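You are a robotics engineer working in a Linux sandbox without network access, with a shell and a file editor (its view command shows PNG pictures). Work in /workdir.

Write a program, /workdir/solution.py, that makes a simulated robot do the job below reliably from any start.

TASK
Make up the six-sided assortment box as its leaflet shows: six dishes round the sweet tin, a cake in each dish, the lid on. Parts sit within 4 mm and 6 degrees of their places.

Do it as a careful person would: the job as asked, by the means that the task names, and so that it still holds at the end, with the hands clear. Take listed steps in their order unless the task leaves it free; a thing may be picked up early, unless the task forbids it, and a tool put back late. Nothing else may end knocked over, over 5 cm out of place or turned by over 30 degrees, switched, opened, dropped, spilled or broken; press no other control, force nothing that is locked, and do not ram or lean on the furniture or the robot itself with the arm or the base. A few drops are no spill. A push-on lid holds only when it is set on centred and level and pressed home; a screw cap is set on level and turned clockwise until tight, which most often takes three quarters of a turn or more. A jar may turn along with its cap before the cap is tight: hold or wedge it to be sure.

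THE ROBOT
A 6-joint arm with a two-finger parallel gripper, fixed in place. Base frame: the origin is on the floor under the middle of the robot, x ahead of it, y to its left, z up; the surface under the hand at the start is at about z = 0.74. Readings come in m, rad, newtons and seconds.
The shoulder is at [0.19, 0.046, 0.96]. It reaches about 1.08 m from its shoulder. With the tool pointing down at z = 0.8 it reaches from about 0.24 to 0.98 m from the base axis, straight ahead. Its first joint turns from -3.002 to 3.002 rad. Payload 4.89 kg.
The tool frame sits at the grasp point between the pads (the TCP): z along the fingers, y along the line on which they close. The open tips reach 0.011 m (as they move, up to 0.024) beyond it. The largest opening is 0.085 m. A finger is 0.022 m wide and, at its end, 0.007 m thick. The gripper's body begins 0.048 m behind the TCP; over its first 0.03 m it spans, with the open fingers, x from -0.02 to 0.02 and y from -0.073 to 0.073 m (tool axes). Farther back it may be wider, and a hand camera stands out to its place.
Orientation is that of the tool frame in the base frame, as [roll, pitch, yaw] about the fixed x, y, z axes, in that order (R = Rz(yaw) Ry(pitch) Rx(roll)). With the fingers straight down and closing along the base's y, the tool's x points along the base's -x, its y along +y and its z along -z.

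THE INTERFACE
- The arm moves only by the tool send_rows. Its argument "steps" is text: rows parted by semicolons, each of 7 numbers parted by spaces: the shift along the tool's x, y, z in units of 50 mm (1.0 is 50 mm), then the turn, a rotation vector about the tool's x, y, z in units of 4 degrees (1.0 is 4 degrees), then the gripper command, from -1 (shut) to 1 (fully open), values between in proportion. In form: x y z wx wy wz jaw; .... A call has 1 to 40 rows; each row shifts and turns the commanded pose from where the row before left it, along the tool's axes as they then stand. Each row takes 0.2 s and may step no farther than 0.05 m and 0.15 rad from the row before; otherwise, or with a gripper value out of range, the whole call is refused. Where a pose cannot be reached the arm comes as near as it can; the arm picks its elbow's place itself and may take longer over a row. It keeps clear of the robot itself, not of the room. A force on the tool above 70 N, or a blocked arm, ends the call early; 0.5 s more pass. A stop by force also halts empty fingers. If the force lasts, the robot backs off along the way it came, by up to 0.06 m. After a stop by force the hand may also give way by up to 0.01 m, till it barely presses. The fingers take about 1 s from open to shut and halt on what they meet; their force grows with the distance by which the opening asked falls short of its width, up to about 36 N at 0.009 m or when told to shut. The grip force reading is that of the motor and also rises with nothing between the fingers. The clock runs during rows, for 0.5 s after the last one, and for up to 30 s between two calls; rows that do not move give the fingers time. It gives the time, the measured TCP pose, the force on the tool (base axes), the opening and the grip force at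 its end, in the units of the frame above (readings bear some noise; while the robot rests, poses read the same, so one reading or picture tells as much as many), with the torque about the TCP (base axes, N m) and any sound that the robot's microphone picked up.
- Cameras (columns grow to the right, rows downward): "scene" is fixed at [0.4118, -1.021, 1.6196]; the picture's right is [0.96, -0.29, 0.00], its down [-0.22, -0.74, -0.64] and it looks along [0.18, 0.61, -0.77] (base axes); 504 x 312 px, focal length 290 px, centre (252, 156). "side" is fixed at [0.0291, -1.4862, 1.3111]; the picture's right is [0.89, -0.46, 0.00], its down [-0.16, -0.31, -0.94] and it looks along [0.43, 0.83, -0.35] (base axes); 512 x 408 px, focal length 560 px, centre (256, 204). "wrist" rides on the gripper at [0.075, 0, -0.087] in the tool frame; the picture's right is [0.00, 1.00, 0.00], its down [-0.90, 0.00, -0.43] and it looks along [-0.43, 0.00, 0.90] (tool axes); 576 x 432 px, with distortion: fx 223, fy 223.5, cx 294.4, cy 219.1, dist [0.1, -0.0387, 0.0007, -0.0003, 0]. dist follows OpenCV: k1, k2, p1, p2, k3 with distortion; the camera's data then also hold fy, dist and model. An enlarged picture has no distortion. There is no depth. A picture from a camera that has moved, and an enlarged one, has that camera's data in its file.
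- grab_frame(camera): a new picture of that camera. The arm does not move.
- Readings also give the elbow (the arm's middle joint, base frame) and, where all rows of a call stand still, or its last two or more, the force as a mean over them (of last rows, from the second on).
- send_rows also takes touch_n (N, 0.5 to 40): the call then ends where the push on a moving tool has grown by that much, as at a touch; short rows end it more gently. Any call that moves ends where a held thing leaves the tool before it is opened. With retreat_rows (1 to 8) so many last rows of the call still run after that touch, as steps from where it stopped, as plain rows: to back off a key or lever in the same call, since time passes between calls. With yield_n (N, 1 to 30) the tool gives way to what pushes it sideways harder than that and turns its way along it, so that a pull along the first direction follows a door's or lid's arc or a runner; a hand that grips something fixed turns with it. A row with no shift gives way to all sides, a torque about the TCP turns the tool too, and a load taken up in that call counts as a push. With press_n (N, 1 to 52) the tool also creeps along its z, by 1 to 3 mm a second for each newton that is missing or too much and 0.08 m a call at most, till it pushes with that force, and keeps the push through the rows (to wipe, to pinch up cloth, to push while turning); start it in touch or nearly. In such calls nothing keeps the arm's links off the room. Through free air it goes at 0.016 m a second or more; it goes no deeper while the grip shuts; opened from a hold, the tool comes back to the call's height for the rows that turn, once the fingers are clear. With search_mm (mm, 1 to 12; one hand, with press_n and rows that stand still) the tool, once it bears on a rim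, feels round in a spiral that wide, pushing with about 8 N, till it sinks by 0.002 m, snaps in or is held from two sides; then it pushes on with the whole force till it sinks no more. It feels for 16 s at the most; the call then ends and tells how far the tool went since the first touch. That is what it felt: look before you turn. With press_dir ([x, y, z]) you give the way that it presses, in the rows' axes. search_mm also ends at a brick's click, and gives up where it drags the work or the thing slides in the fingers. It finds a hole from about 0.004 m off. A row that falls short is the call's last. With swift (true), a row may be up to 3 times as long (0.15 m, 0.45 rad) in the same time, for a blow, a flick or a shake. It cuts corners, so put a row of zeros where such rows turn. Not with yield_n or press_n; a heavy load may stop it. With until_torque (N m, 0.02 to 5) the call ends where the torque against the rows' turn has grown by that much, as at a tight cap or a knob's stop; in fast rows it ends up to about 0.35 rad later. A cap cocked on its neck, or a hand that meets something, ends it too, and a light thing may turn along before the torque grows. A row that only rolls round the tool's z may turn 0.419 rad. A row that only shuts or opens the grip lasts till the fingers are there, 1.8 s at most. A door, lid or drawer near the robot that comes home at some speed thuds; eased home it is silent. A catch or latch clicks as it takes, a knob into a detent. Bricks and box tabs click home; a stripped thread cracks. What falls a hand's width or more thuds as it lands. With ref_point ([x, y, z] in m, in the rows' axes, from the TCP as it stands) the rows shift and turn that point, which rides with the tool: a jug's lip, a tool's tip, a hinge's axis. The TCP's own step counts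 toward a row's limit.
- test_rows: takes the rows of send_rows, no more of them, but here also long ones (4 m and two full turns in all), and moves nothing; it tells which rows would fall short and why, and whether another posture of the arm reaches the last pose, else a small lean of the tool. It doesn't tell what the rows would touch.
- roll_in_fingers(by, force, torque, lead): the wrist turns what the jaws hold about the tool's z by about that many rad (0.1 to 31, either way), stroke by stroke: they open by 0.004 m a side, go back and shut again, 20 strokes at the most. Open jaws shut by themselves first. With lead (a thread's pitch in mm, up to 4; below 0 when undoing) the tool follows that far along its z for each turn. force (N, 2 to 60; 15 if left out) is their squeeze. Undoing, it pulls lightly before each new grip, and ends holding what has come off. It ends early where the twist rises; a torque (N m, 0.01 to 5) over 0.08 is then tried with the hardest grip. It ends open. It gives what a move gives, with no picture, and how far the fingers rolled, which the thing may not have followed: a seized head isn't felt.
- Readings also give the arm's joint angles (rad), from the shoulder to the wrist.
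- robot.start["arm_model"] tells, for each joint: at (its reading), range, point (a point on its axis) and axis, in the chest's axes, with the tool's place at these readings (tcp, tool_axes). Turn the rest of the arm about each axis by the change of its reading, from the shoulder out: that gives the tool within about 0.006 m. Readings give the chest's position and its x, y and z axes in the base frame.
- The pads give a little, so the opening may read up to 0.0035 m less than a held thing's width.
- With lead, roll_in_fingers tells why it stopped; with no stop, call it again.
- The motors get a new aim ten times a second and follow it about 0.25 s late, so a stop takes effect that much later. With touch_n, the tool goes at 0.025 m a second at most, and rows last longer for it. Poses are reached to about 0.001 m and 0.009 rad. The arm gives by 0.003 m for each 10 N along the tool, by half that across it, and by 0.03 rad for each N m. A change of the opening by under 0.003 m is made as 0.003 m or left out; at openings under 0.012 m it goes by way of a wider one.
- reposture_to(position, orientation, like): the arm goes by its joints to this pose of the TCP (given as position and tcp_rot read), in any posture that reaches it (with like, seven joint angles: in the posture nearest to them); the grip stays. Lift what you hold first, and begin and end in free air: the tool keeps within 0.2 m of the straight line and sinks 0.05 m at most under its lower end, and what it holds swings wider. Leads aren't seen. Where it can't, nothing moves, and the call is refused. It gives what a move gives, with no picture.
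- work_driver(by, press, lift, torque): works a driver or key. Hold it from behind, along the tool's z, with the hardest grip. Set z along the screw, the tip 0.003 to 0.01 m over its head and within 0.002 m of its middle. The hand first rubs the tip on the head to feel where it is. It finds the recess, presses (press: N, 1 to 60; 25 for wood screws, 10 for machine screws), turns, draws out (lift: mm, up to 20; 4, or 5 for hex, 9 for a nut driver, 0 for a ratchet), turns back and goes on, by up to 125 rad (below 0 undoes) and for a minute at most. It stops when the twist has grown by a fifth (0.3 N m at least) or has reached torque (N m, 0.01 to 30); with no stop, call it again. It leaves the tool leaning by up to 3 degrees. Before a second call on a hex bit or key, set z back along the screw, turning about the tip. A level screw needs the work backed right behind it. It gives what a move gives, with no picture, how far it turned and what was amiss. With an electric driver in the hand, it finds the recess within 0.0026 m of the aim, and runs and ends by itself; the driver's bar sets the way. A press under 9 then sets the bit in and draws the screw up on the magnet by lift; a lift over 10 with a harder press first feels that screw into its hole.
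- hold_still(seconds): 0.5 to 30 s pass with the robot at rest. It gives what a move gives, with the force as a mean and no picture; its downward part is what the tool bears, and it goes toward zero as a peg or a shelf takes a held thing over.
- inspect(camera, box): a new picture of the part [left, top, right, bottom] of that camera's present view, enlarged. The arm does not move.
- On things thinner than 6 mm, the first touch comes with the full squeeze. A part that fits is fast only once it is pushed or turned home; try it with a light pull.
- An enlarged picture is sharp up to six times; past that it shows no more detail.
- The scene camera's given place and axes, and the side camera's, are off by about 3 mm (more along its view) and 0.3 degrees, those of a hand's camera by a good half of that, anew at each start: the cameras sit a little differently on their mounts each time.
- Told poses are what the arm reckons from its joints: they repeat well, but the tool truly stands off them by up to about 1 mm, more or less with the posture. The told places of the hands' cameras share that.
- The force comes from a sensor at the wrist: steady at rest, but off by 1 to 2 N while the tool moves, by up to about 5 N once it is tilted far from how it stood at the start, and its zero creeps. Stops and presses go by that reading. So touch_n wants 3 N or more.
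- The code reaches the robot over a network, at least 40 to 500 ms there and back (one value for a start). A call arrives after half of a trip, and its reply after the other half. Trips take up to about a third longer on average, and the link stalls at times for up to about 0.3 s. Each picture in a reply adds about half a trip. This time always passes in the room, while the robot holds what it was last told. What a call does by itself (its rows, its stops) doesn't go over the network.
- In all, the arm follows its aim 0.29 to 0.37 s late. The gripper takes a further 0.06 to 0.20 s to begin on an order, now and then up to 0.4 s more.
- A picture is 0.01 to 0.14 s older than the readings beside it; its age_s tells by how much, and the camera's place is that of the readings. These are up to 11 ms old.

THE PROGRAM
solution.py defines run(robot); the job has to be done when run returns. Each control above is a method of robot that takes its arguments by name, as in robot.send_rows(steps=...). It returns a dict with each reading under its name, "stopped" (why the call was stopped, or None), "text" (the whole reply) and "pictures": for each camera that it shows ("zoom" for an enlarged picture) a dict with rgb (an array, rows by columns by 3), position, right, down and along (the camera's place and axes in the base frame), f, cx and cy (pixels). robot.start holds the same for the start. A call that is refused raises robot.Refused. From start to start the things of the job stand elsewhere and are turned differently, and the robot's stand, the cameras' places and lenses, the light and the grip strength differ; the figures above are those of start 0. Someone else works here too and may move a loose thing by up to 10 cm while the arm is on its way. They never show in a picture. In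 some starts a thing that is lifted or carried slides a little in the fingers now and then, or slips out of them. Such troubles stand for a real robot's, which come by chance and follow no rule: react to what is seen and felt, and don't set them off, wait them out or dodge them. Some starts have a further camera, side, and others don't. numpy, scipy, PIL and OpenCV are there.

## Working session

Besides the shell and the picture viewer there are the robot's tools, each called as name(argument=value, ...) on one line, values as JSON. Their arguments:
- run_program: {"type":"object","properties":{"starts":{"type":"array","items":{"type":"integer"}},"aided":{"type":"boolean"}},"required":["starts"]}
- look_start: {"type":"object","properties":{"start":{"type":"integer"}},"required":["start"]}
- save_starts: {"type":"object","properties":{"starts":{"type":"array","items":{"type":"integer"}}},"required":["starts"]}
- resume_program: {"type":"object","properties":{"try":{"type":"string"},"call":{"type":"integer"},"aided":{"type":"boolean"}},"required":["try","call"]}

Start 0 reads:
t: 0.0
position: [0.3227, -0.3454, 1.0544]
tcp_rot: [-3.14, 0.0, -3.14]
ft_force: [0.0, 0.0, 0.0]
torque: [0.0, 0.0, 0.0]
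finger_gap: 0.0853
finger_force: 0.1
joint angles: [-1.234, -0.168, 0.0, 1.95, 1.785, 1.573, -1.236]
elbow: [0.0431, 0.0689, 1.379]
chest position: [-0.0001, -0.0001, 0.9599]
chest axes: [[1.0, 0.0, 0.0], [0.0, 1.0, 0.0], [0.0, 0.0, 1.0]]
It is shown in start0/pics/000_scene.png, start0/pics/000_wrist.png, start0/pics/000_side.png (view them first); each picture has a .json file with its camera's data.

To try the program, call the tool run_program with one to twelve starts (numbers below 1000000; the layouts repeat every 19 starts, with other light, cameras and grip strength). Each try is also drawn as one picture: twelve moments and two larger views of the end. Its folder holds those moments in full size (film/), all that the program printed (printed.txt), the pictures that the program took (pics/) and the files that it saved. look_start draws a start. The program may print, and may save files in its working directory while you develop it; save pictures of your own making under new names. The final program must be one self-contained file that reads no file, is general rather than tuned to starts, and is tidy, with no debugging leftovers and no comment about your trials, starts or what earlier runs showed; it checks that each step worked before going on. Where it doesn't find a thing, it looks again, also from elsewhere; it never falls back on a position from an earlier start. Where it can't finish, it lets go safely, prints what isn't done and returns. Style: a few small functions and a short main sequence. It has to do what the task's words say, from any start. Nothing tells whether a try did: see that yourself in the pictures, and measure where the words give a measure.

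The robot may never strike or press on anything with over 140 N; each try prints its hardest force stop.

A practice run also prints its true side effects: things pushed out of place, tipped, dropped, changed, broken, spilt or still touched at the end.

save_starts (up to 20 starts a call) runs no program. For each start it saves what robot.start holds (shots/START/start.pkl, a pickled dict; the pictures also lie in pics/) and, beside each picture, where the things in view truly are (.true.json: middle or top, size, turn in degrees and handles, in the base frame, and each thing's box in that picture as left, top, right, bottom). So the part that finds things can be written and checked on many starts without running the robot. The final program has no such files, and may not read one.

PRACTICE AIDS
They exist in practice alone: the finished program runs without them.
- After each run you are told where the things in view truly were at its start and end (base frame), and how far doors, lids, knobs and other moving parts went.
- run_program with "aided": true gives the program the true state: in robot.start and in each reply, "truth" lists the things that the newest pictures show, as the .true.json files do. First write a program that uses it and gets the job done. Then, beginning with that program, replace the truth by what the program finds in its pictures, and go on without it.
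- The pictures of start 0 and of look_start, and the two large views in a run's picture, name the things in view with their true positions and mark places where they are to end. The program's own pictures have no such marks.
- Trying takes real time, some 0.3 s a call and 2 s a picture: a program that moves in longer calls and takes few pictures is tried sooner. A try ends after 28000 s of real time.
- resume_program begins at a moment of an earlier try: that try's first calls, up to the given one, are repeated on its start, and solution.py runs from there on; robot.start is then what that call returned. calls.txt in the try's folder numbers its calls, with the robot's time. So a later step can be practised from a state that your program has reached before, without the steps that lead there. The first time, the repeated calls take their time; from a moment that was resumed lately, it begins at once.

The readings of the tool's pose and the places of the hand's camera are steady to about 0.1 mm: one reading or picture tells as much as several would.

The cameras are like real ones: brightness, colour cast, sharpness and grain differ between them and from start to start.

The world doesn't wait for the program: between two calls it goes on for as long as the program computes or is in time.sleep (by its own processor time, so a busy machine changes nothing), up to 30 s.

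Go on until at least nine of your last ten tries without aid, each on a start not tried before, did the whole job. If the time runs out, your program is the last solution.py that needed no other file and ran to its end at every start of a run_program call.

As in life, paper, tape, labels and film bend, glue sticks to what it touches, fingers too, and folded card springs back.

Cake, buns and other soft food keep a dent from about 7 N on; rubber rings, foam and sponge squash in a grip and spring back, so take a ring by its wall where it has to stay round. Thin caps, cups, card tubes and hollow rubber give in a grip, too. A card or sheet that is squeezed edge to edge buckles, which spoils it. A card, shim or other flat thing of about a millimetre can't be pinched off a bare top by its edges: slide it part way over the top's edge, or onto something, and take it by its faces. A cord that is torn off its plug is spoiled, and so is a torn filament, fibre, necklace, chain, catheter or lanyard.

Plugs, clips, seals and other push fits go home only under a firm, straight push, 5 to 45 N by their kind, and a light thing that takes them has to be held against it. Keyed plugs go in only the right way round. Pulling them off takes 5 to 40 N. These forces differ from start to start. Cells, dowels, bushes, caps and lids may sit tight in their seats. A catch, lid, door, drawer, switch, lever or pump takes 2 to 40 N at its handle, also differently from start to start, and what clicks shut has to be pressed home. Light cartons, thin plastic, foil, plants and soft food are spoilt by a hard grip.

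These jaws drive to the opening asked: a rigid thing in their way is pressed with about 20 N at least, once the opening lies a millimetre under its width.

```bash
cd /workdir; ls -laR . | head -50; cat start0/pics/*.json; nproc; free -g; python3 -V
```

```text
.:
total 16
drwxr-xr-x  4 agent agent 4096 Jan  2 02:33 .
drwxr-xr-x 22 root  root  4096 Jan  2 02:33 ..
drwxr-xr-x  2 agent agent 4096 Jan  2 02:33 pics
drwxr-xr-x  3 agent agent 4096 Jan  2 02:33 start0

./pics:
total 8
drwxr-xr-x 2 agent agent 4096 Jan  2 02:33 .
drwxr-xr-x 4 agent agent 4096 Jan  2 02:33 ..

./start0:
total 12
drwxr-xr-x 3 agent agent 4096 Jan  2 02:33 .
drwxr-xr-x 4 agent agent 4096 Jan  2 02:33 ..
drwxr-xr-x 2 agent agent 4096 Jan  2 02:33 pics

./start0/pics:
total 924
drwxr-xr-x 2 agent agent   4096 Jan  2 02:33 .
drwxr-xr-x 3 agent agent   4096 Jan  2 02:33 ..
-rw-r--r-- 1 agent agent    195 Jan  1  1970 000_scene.json
-rw-r--r-- 1 agent agent 245550 Jan  1  1970 000_scene.png
-rw-r--r-- 1 agent agent    196 Jan  1  1970 000_side.json
-rw-r--r-- 1 agent agent 308369 Jan  1  1970 000_side.png
-rw-r--r-- 1 agent agent    271 Jan  1  1970 000_wrist.json
-rw-r--r-- 1 agent agent 366241 Jan  1  1970 000_wrist.png
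{"position": [0.4118, -1.021, 1.6196], "right": [0.9573, -0.289, 0.0], "down": [-0.222, -0.7354, -0.6402], "along": [0.185, 0.6129, -0.7682], "f": 290.2, "cx": 252.0, "cy": 156.0, "age_s": 0.027}{"position": [0.0291, -1.4862, 1.3111], "right": [0.8881, -0.4597, 0.0], "down": [-0.1625, -0.314, -0.9354], "along": [0.43, 0.8307, -0.3536], "f": 560.5, "cx": 256.0, "cy": 204.0, "age_s": 0.017}{"position": [0.248, -0.3465, 1.1419], "right": [-0.0031, 1.0, -0.0017], "down": [0.903, 0.0036, 0.4296], "along": [0.4296, -0.0002, -0.903], "f": 223.0, "cx": 294.4, "cy": 219.1, "fy": 223.5, "dist": [0.1, -0.0387, 0.0007, -0.0003, 0], "model": "radial", "age_s": 0.043}2
               total        used        free      shared  buff/cache   available
Mem:               3           0           3           0           0           3
Swap:              0           0           0
Python 3.13.15
```

View /workdir/start0/pics/000_scene.png

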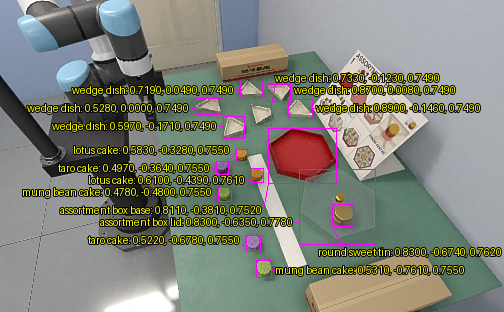

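View /workdir/start0/pics/000_wrist.png

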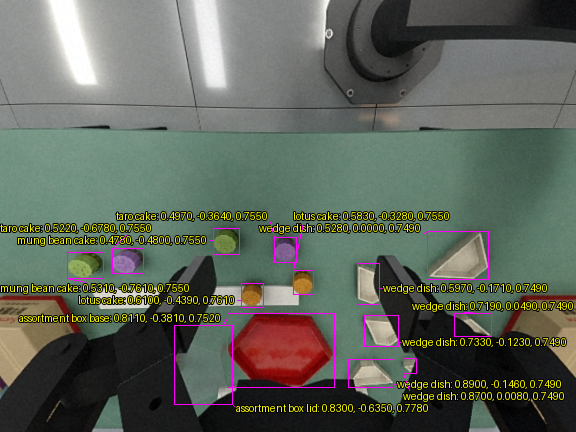

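View /workdir/start0/pics/000_side.png

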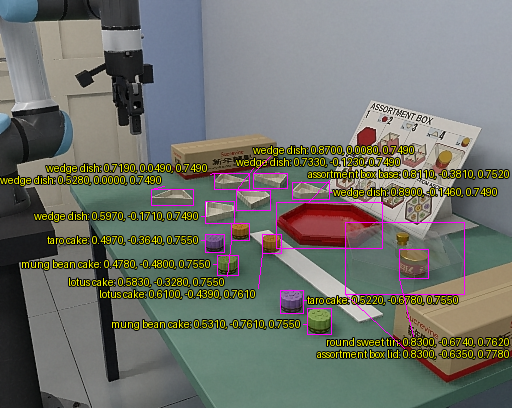

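save_starts(starts=[0,1,2,3,4,5,6,7,8,9,10,11,12,13,14,15,16,17,18])

```text
shots/0: start.pkl, pics/000_scene.true.json, pics/000_wrist.true.json, pics/000_side.true.json
shots/1: start.pkl, pics/000_scene.true.json, pics/000_wrist.true.json, pics/000_side.true.json
shots/2: start.pkl, pics/000_scene.true.json, pics/000_wrist.true.json, pics/000_side.true.json
shots/3: start.pkl, pics/000_scene.true.json, pics/000_wrist.true.json, pics/000_side.true.json
shots/4: start.pkl, pics/000_scene.true.json, pics/000_wrist.true.json, pics/000_side.true.json
shots/5: start.pkl, pics/000_scene.true.json, pics/000_wrist.true.json, pics/000_side.true.json
shots/6: start.pkl, pics/000_scene.true.json, pics/000_wrist.true.json, pics/000_side.true.json
shots/7: start.pkl, pics/000_scene.true.json, pics/000_wrist.true.json, pics/000_side.true.json
shots/8: start.pkl, pics/000_scene.true.json, pics/000_wrist.true.json, pics/000_side.true.json
shots/9: start.pkl, pics/000_scene.true.json, pics/000_wrist.true.json, pics/000_side.true.json
shots/10: start.pkl, pics/000_scene.true.json, pics/000_wrist.true.json, pics/000_side.true.json
shots/11: start.pkl, pics/000_scene.true.json, pics/000_wrist.true.json, pics/000_side.true.json
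shots/12: start.pkl, pics/000_scene.true.json, pics/000_wrist.true.json, pics/000_side.true.json
shots/13: start.pkl, pics/000_scene.true.json, pics/000_wrist.true.json, pics/000_side.true.json
shots/14: start.pkl, pics/000_scene.true.json, pics/000_wrist.true.json, pics/000_side.true.json
shots/15: start.pkl, pics/000_scene.true.json, pics/000_wrist.true.json, pics/000_side.true.json
shots/16: start.pkl, pics/000_scene.true.json, pics/000_wrist.true.json, pics/000_side.true.json
shots/17: start.pkl, pics/000_scene.true.json, pics/000_wrist.true.json, pics/000_side.true.json
shots/18: start.pkl, pics/000_scene.true.json, pics/000_wrist.true.json, pics/000_side.true.json
```

```bash
cd /workdir; ls -R shots | head -30; cat shots/0/pics/*scene.true.json; python3 -c "
import pickle
d=pickle.load(open('shots/0/start.pkl','rb'))
for k,v in d.items():
    if k!='pictures': print(k,v)
for k,v in d['pictures'].items(): print(k,{a:(b if a!='rgb' else b.shape) for a,b in v.items()})
"
```

```text
shots:
0
1
10
11
12
13
14
15
16
17
18
2
3
4
5
6
7
8
9

shots/0:
pics
start.pkl

shots/0/pics:
000_scene.json
000_scene.png
000_scene.true.json
000_side.json
{"time_s": 0.0, "things": [{"name": "assortment box base", "centre": [0.811, -0.381, 0.752], "size": [0.273, 0.236, 0.025], "yaw": -94.0, "tilt": 0, "foot_top_z": [0.74, 0.765], "box": [268, 128, 336, 183]}, {"name": "wedge dish", "centre": [0.597, -0.171, 0.749], "size": [0.123, 0.076, 0.019], "yaw": 66.0, "tilt": 0, "foot_top_z": [0.74, 0.759], "box": [223, 116, 244, 138]}, {"name": "wedge dish", "centre": [0.528, 0.0, 0.749], "size": [0.123, 0.076, 0.019], "yaw": 147.0, "tilt": 0, "foot_top_z": [0.74, 0.759], "box": [195, 98, 221, 114]}, {"name": "wedge dish", "centre": [0.733, -0.123, 0.749], "size": [0.123, 0.076, 0.019], "yaw":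 84.0, "tilt": 0, "foot_top_z": [0.74, 0.759], "box": [251, 105, 271, 125]}, {"name": "wedge dish", "centre": [0.719, 0.049, 0.749], "size": [0.123, 0.076, 0.019], "yaw": -70.0, "tilt": 0, "foot_top_z": [0.74, 0.759], "box": [240, 81, 262, 97]}, {"name": "wedge dish", "centre": [0.89, -0.146, 0.749], "size": [0.123, 0.076, 0.019], "yaw": -79.0, "tilt": 0, "foot_top_z": [0.74, 0.759], "box": [288, 99, 312, 117]}, {"name": "wedge dish", "centre": [0.87, 0.008, 0.749], "size": [0.123, 0.076, 0.019], "yaw": 106.0, "tilt": 0, "foot_top_z": [0.74, 0.759], "box": [267, 84, 290, 101]}, {"name": "lotus cake", "centre": [0.583, -0.328, 0.755], "size": [0.044, 0.044, 0.03], "yaw": 160.0, "tilt": 0, "foot_top_z": [0.74, 0.77], "box": [236, 149, 247, 161]}, {"name": "mung bean cake", "centre": [0.531, -0.761, 0.755], "size": [0.044, 0.044, 0.03], "yaw": -84.0, "tilt": 0, "foot_top_z": [0.74, 0.77], "box": [256, 260, 271, 277]}, {"name": "taro cake", "centre": [0.497, -0.364, 0.755], "size": [0.044, 0.044, 0.03], "yaw": -162.0, "tilt": 0, "foot_top_z": [0.74, 0.77], "box": [216, 161, 228, 174]}, {"name": "lotus cake", "centre": [0.61, -0.439, 0.761], "size": [0.044, 0.044, 0.03], "yaw": 158.0, "tilt": 0, "foot_top_z": [0.746, 0.776], "box": [251, 168, 263, 182]}, {"name": "mung bean cake", "centre": [0.478, -0.48, 0.755], "size": [0.044, 0.044, 0.03], "yaw": -153.0, "tilt": 0, "foot_top_z": [0.74, 0.77], "box": [218, 187, 231, 201]}, {"name": "taro cake", "centre": [0.522, -0.678, 0.755], "size": [0.044, 0.044, 0.03], "yaw": -97.0, "tilt": 0, "foot_top_z": [0.74, 0.77], "box": [246, 235, 260, 251]}, {"name": "round sweet tin", "centre": [0.83, -0.674, 0.762], "size": [0.058, 0.058, 0.044], "yaw": -88.0, "tilt": 0, "foot_top_z": [0.74, 0.784], "box": [332, 204, 353, 226]}, {"name": "assortment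 box lid", "centre": [0.83, -0.635, 0.778], "size": [0.267, 0.232, 0.076], "yaw": -60.0, "tilt": 0, "foot_top_z": [0.74, 0.816], "box": [299, 169, 375, 244]}]}stopped None
text t: 0.0
position: [0.3227, -0.3454, 1.0544]
tcp_rot: [-3.14, 0.0, -3.14]
ft_force: [0.0, 0.0, 0.0]
torque: [0.0, 0.0, 0.0]
finger_gap: 0.0853
finger_force: 0.1
joint angles: [-1.234, -0.168, 0.0, 1.95, 1.785, 1.573, -1.236]
elbow: [0.0431, 0.0689, 1.379]
chest position: [-0.0001, -0.0001, 0.9599]
chest axes: [[1.0, 0.0, 0.0], [0.0, 1.0, 0.0], [0.0, 0.0, 1.0]]
t 0.0
position [0.3227, -0.3454, 1.0544]
tcp_rot [-3.14, 0.0, -3.14]
ft_force [0.0, 0.0, 0.0]
torque [0.0, 0.0, 0.0]
finger_gap 0.0853
finger_force 0.1
joint angles [-1.234, -0.168, 0.0, 1.95, 1.785, 1.573, -1.236]
elbow [0.0431, 0.0689, 1.379]
chest position [-0.0001, -0.0001, 0.9599]
chest axes [[1.0, 0.0, 0.0], [0.0, 1.0, 0.0], [0.0, 0.0, 1.0]]
arm_model {'at': [-1.2336, -0.16685, 0.0, 1.95023, 1.7846, 1.57184, -1.23552], 'range': [[-2.96706, 2.96706], [-1.65806, 1.95477], [0.0, 0.0], [0.03491, 2.86234], [-1.15192, 4.76475], [-2.96706, 2.96706], [-3.05433, 3.05433]], 'point': [[0.06, 0.0, 0.0], [0.1902, 0.0457, 0.0], [0.1902, 0.0457, 0.0], [0.0432, 0.0689, 0.4191], [0.17, -0.2927, 0.3364], [0.2899, -0.2506, 0.3364], [0.3229, -0.3452, 0.2365]], 'axis': [[0.0, 0.0, 1.0], [0.9437, 0.3309, 0.0], [0.0, 0.0, 0.0], [0.9437, 0.3309, 0.0], [-0.9437, -0.3309, 0.0], [-0.3309, 0.9437, -0.0013], [-0.0005, -0.0016, -1.0]], 'slides': [False, False, False, False, False, False, False], 'tcp': [0.3228, -0.3454, 0.0945], 'tool_axes': [[-1.0, -0.0019, 0.0005], [-0.0019, 1.0, -0.0016], [-0.0005, -0.0016, -1.0]]}
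scene {'position': array([ 0.4118, -1.021 ,  1.6196]), 'right': array([ 0.9573, -0.289 ,  0.    ]), 'down': array([-0.222 , -0.7354, -0.6402]), 'along': array([ 0.185 ,  0.6129, -0.7682]), 'f': 290.2, 'cx': 252.0, 'cy': 156.0, 'age_s': 0.027, 'rgb': (312, 504, 3)}
wrist {'position': array([ 0.248 , -0.3465,  1.1419]), 'right': array([-0.0031,  1.    , -0.0017]), 'down': array([0.903 , 0.0036, 0.4296]), 'along': array([ 4.296e-01, -2.000e-04, -9.030e-01]), 'f': 223.0, 'cx': 294.4, 'cy': 219.1, 'fy': 223.5, 'dist': array([ 0.1   , -0.0387,  0.0007, -0.0003,  0.    ]), 'model': 'radial', 'age_s': 0.043, 'rgb': (432, 576, 3)}
side {'position': array([ 0.0291, -1.4862,  1.3111]), 'right': array([ 0.8881, -0.4597,  0.    ]), 'down': array([-0.1625, -0.314 , -0.9354]), 'along': array([ 0.43  ,  0.8307, -0.3536]), 'f': 560.5, 'cx': 256.0, 'cy': 204.0, 'age_s': 0.017, 'rgb': (408, 512, 3)}
```

```bash
cd /workdir; mkdir -p dev; cat > dev/mont.py <<'E'
import pickle,numpy as np,cv2,sys
ims=[]
for s in range(19):
    d=pickle.load(open(f'shots/{s}/start.pkl','rb'))
    p=d['pictures']
    print(s,d['position'],d['tcp_rot'],d['joint angles'],{k:(v['rgb'].shape,np.round(v['position'],2).tolist(),v['f']) for k,v in p.items()})
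    im=p['scene']['rgb'].copy()
    im=cv2.resize(im,(756,468),interpolation=cv2.INTER_CUBIC)
    cv2.putText(im,str(s),(5,25),0,1,(255,255,0),2)
    ims.append(im)
ims.append(ims[0]*0)
for k in range(0,20,4):
    m=np.vstack([np.hstack(ims[k:k+2]),np.hstack(ims[k+2:k+4])])
    cv2.imwrite(f'dev/m{k//4}.png',m[...,::-1])
E
python3 dev/mont.py
```

```text
0 [0.3227, -0.3454, 1.0544] [-3.14, 0.0, -3.14] [-1.234, -0.168, 0.0, 1.95, 1.785, 1.573, -1.236] {'scene': ((312, 504, 3), [0.41, -1.02, 1.62], 290.2), 'wrist': ((432, 576, 3), [0.25, -0.35, 1.14], 223.0), 'side': ((408, 512, 3), [0.03, -1.49, 1.31], 560.5)}
1 [0.384, 0.3104, 1.0168] [-3.14, -0.002, -3.14] [0.461, -0.101, 0.0, 1.993, 1.888, 1.571, 0.459] {'scene': ((312, 504, 3), [-0.0, -0.86, 1.66], 428.6), 'wrist': ((432, 576, 3), [0.31, 0.31, 1.1], 223.0), 'side': ((408, 512, 3), [0.4, -0.87, 1.16], 560.5)}
2 [0.4856, -0.262, 1.0664] [-3.142, 0.0, 3.141] [-0.824, -0.007, 0.0, 1.773, 1.768, 1.571, -0.824] {'scene': ((312, 504, 3), [0.44, -1.04, 1.57], 277.0), 'wrist': ((432, 576, 3), [0.41, -0.26, 1.15], 223.0), 'side': ((408, 512, 3), [0.19, -1.55, 1.13], 560.5)}
3 [0.3577, 0.2833, 0.9775] [-3.141, -0.002, -3.142] [0.428, -0.164, 0.0, 2.154, 1.99, 1.571, 0.428] {'scene': ((312, 504, 3), [0.19, -0.72, 1.44], 318.6), 'wrist': ((432, 576, 3), [0.28, 0.28, 1.07], 223.0), 'side': ((408, 512, 3), [-0.21, -1.36, 1.6], 560.5)}
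4 [0.5967, -0.1461, 1.047] [-3.142, 0.0, -3.141] [-0.51, 0.138, 0.0, 1.669, 1.808, 1.571, -0.51] {'scene': ((312, 504, 3), [0.24, 0.56, 1.58], 412.1), 'wrist': ((432, 576, 3), [0.52, -0.15, 1.13], 223.0), 'side': ((408, 512, 3), [0.18, -1.19, 1.44], 560.5)}
5 [0.5347, -0.2396, 1.0108] [-3.14, 0.0, -3.141] [-0.721, 0.106, 0.0, 1.803, 1.909, 1.573, -0.721] {'scene': ((312, 504, 3), [0.32, 0.71, 1.7], 383.5), 'wrist': ((432, 576, 3), [0.46, -0.24, 1.1], 223.0), 'side': ((408, 512, 3), [-0.02, -0.64, 1.18], 560.5)}
6 [0.5777, -0.2548, 1.0723] [-3.139, 0.0, 3.141] [-0.691, 0.176, 0.0, 1.56, 1.737, 1.571, -0.691] {'scene': ((312, 504, 3), [0.29, -1.0, 1.62], 287.3), 'wrist': ((432, 576, 3), [0.5, -0.26, 1.16], 223.0), 'side': ((408, 512, 3), [0.31, 0.64, 1.09], 389.7)}
7 [0.4379, 0.4443, 1.0449] [3.14, 0.0, -3.14] [0.634, 0.202, 0.0, 1.599, 1.801, 1.569, 0.632] {'scene': ((312, 504, 3), [-0.28, 0.68, 1.43], 393.6), 'wrist': ((432, 576, 3), [0.36, 0.44, 1.13], 223.0), 'side': ((408, 512, 3), [0.59, -1.06, 1.33], 560.5)}
8 [0.4833, 0.2809, 1.0012] [-3.141, 0.0, 3.141] [0.319, 0.058, 0.0, 1.881, 1.939, 1.571, 0.319] {'scene': ((312, 504, 3), [0.27, -0.72, 1.74], 323.3), 'wrist': ((432, 576, 3), [0.41, 0.28, 1.09], 223.0), 'side': ((408, 512, 3), [0.07, -1.0, 1.12], 537.6)}
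9 [0.5546, 0.1847, 1.0332] [-3.141, 0.0, -3.14] [0.099, 0.08, 0.0, 1.772, 1.852, 1.571, 0.099] {'scene': ((312, 504, 3), [0.06, -0.75, 1.57], 393.8), 'wrist': ((432, 576, 3), [0.48, 0.18, 1.12], 223.0), 'side': ((408, 512, 3), [-0.15, -1.29, 1.23], 560.5)}
10 [0.5601, 0.0093, 1.0483] [3.141, -0.002, 3.14] [-0.253, 0.003, 0.0, 1.812, 1.813, 1.571, -0.251] {'scene': ((312, 504, 3), [0.15, 1.0, 1.87], 428.6), 'wrist': ((432, 576, 3), [0.49, 0.01, 1.14], 223.0), 'side': ((408, 512, 3), [0.06, 1.29, 1.32], 560.5)}
11 [0.342, -0.3306, 1.084] [-3.14, 0.0, -3.14] [-1.178, -0.178, 0.0, 1.883, 1.705, 1.571, -1.18] {'scene': ((312, 504, 3), [0.25, -1.09, 1.51], 328.2), 'wrist': ((432, 576, 3), [0.27, -0.33, 1.17], 223.0), 'side': ((408, 512, 3), [0.39, 0.51, 1.26], 431.4)}
12 [0.4892, -0.3247, 1.0803] [-3.14, 0.002, 3.142] [-0.899, 0.079, 0.0, 1.649, 1.73, 1.571, -0.899] {'scene': ((312, 504, 3), [0.46, 0.88, 1.46], 340.8), 'wrist': ((432, 576, 3), [0.41, -0.33, 1.17], 223.0), 'side': ((408, 512, 3), [0.15, 1.63, 1.51], 560.5)}
13 [0.3378, 0.3672, 0.999] [-3.141, 0.0, 3.14] [0.628, -0.058, 0.0, 2.002, 1.944, 1.571, 0.628] {'scene': ((312, 504, 3), [0.44, 0.96, 1.44], 390.2), 'wrist': ((432, 576, 3), [0.26, 0.37, 1.09], 223.0), 'side': ((408, 512, 3), [0.16, -0.74, 1.25], 496.4)}
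14 [0.4286, 0.2855, 1.0736] [3.141, -0.002, -3.141] [0.367, -0.093, 0.0, 1.838, 1.744, 1.569, 0.367] {'scene': ((312, 504, 3), [0.34, -0.91, 1.51], 307.3), 'wrist': ((432, 576, 3), [0.35, 0.28, 1.16], 223.0), 'side': ((408, 512, 3), [0.02, 0.82, 1.16], 439.8)}
15 [0.4716, -0.3664, 1.0413] [3.142, 0.0, -3.141] [-0.974, 0.129, 0.0, 1.695, 1.826, 1.571, -0.974] {'scene': ((312, 504, 3), [0.21, 0.65, 1.66], 384.8), 'wrist': ((432, 576, 3), [0.4, -0.37, 1.13], 223.0), 'side': ((408, 512, 3), [0.43, -0.94, 1.1], 517.7)}
16 [0.4252, -0.2993, 1.0266] [3.142, 0.0, 3.141] [-0.974, -0.051, 0.0, 1.922, 1.871, 1.571, -0.974] {'scene': ((312, 504, 3), [0.08, -0.93, 1.58], 338.4), 'wrist': ((432, 576, 3), [0.35, -0.3, 1.11], 223.0), 'side': ((408, 512, 3), [-0.25, -1.35, 1.28], 560.5)}
17 [0.6011, 0.0699, 1.0662] [3.14, -0.002, 3.14] [-0.12, 0.105, 0.0, 1.656, 1.759, 1.569, -0.119] {'scene': ((312, 504, 3), [0.22, -0.55, 1.77], 269.0), 'wrist': ((432, 576, 3), [0.53, 0.07, 1.15], 223.0), 'side': ((408, 512, 3), [0.08, -0.96, 1.17], 543.0)}
18 [0.5445, -0.2514, 1.0329] [-3.14, 0.0, -3.142] [-0.726, 0.122, 0.0, 1.724, 1.847, 1.573, -0.726] {'scene': ((312, 504, 3), [0.34, 0.39, 1.53], 351.8), 'wrist': ((432, 576, 3), [0.47, -0.25, 1.12], 223.0), 'side': ((408, 512, 3), [0.31, -1.32, 1.26], 479.3)}
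```

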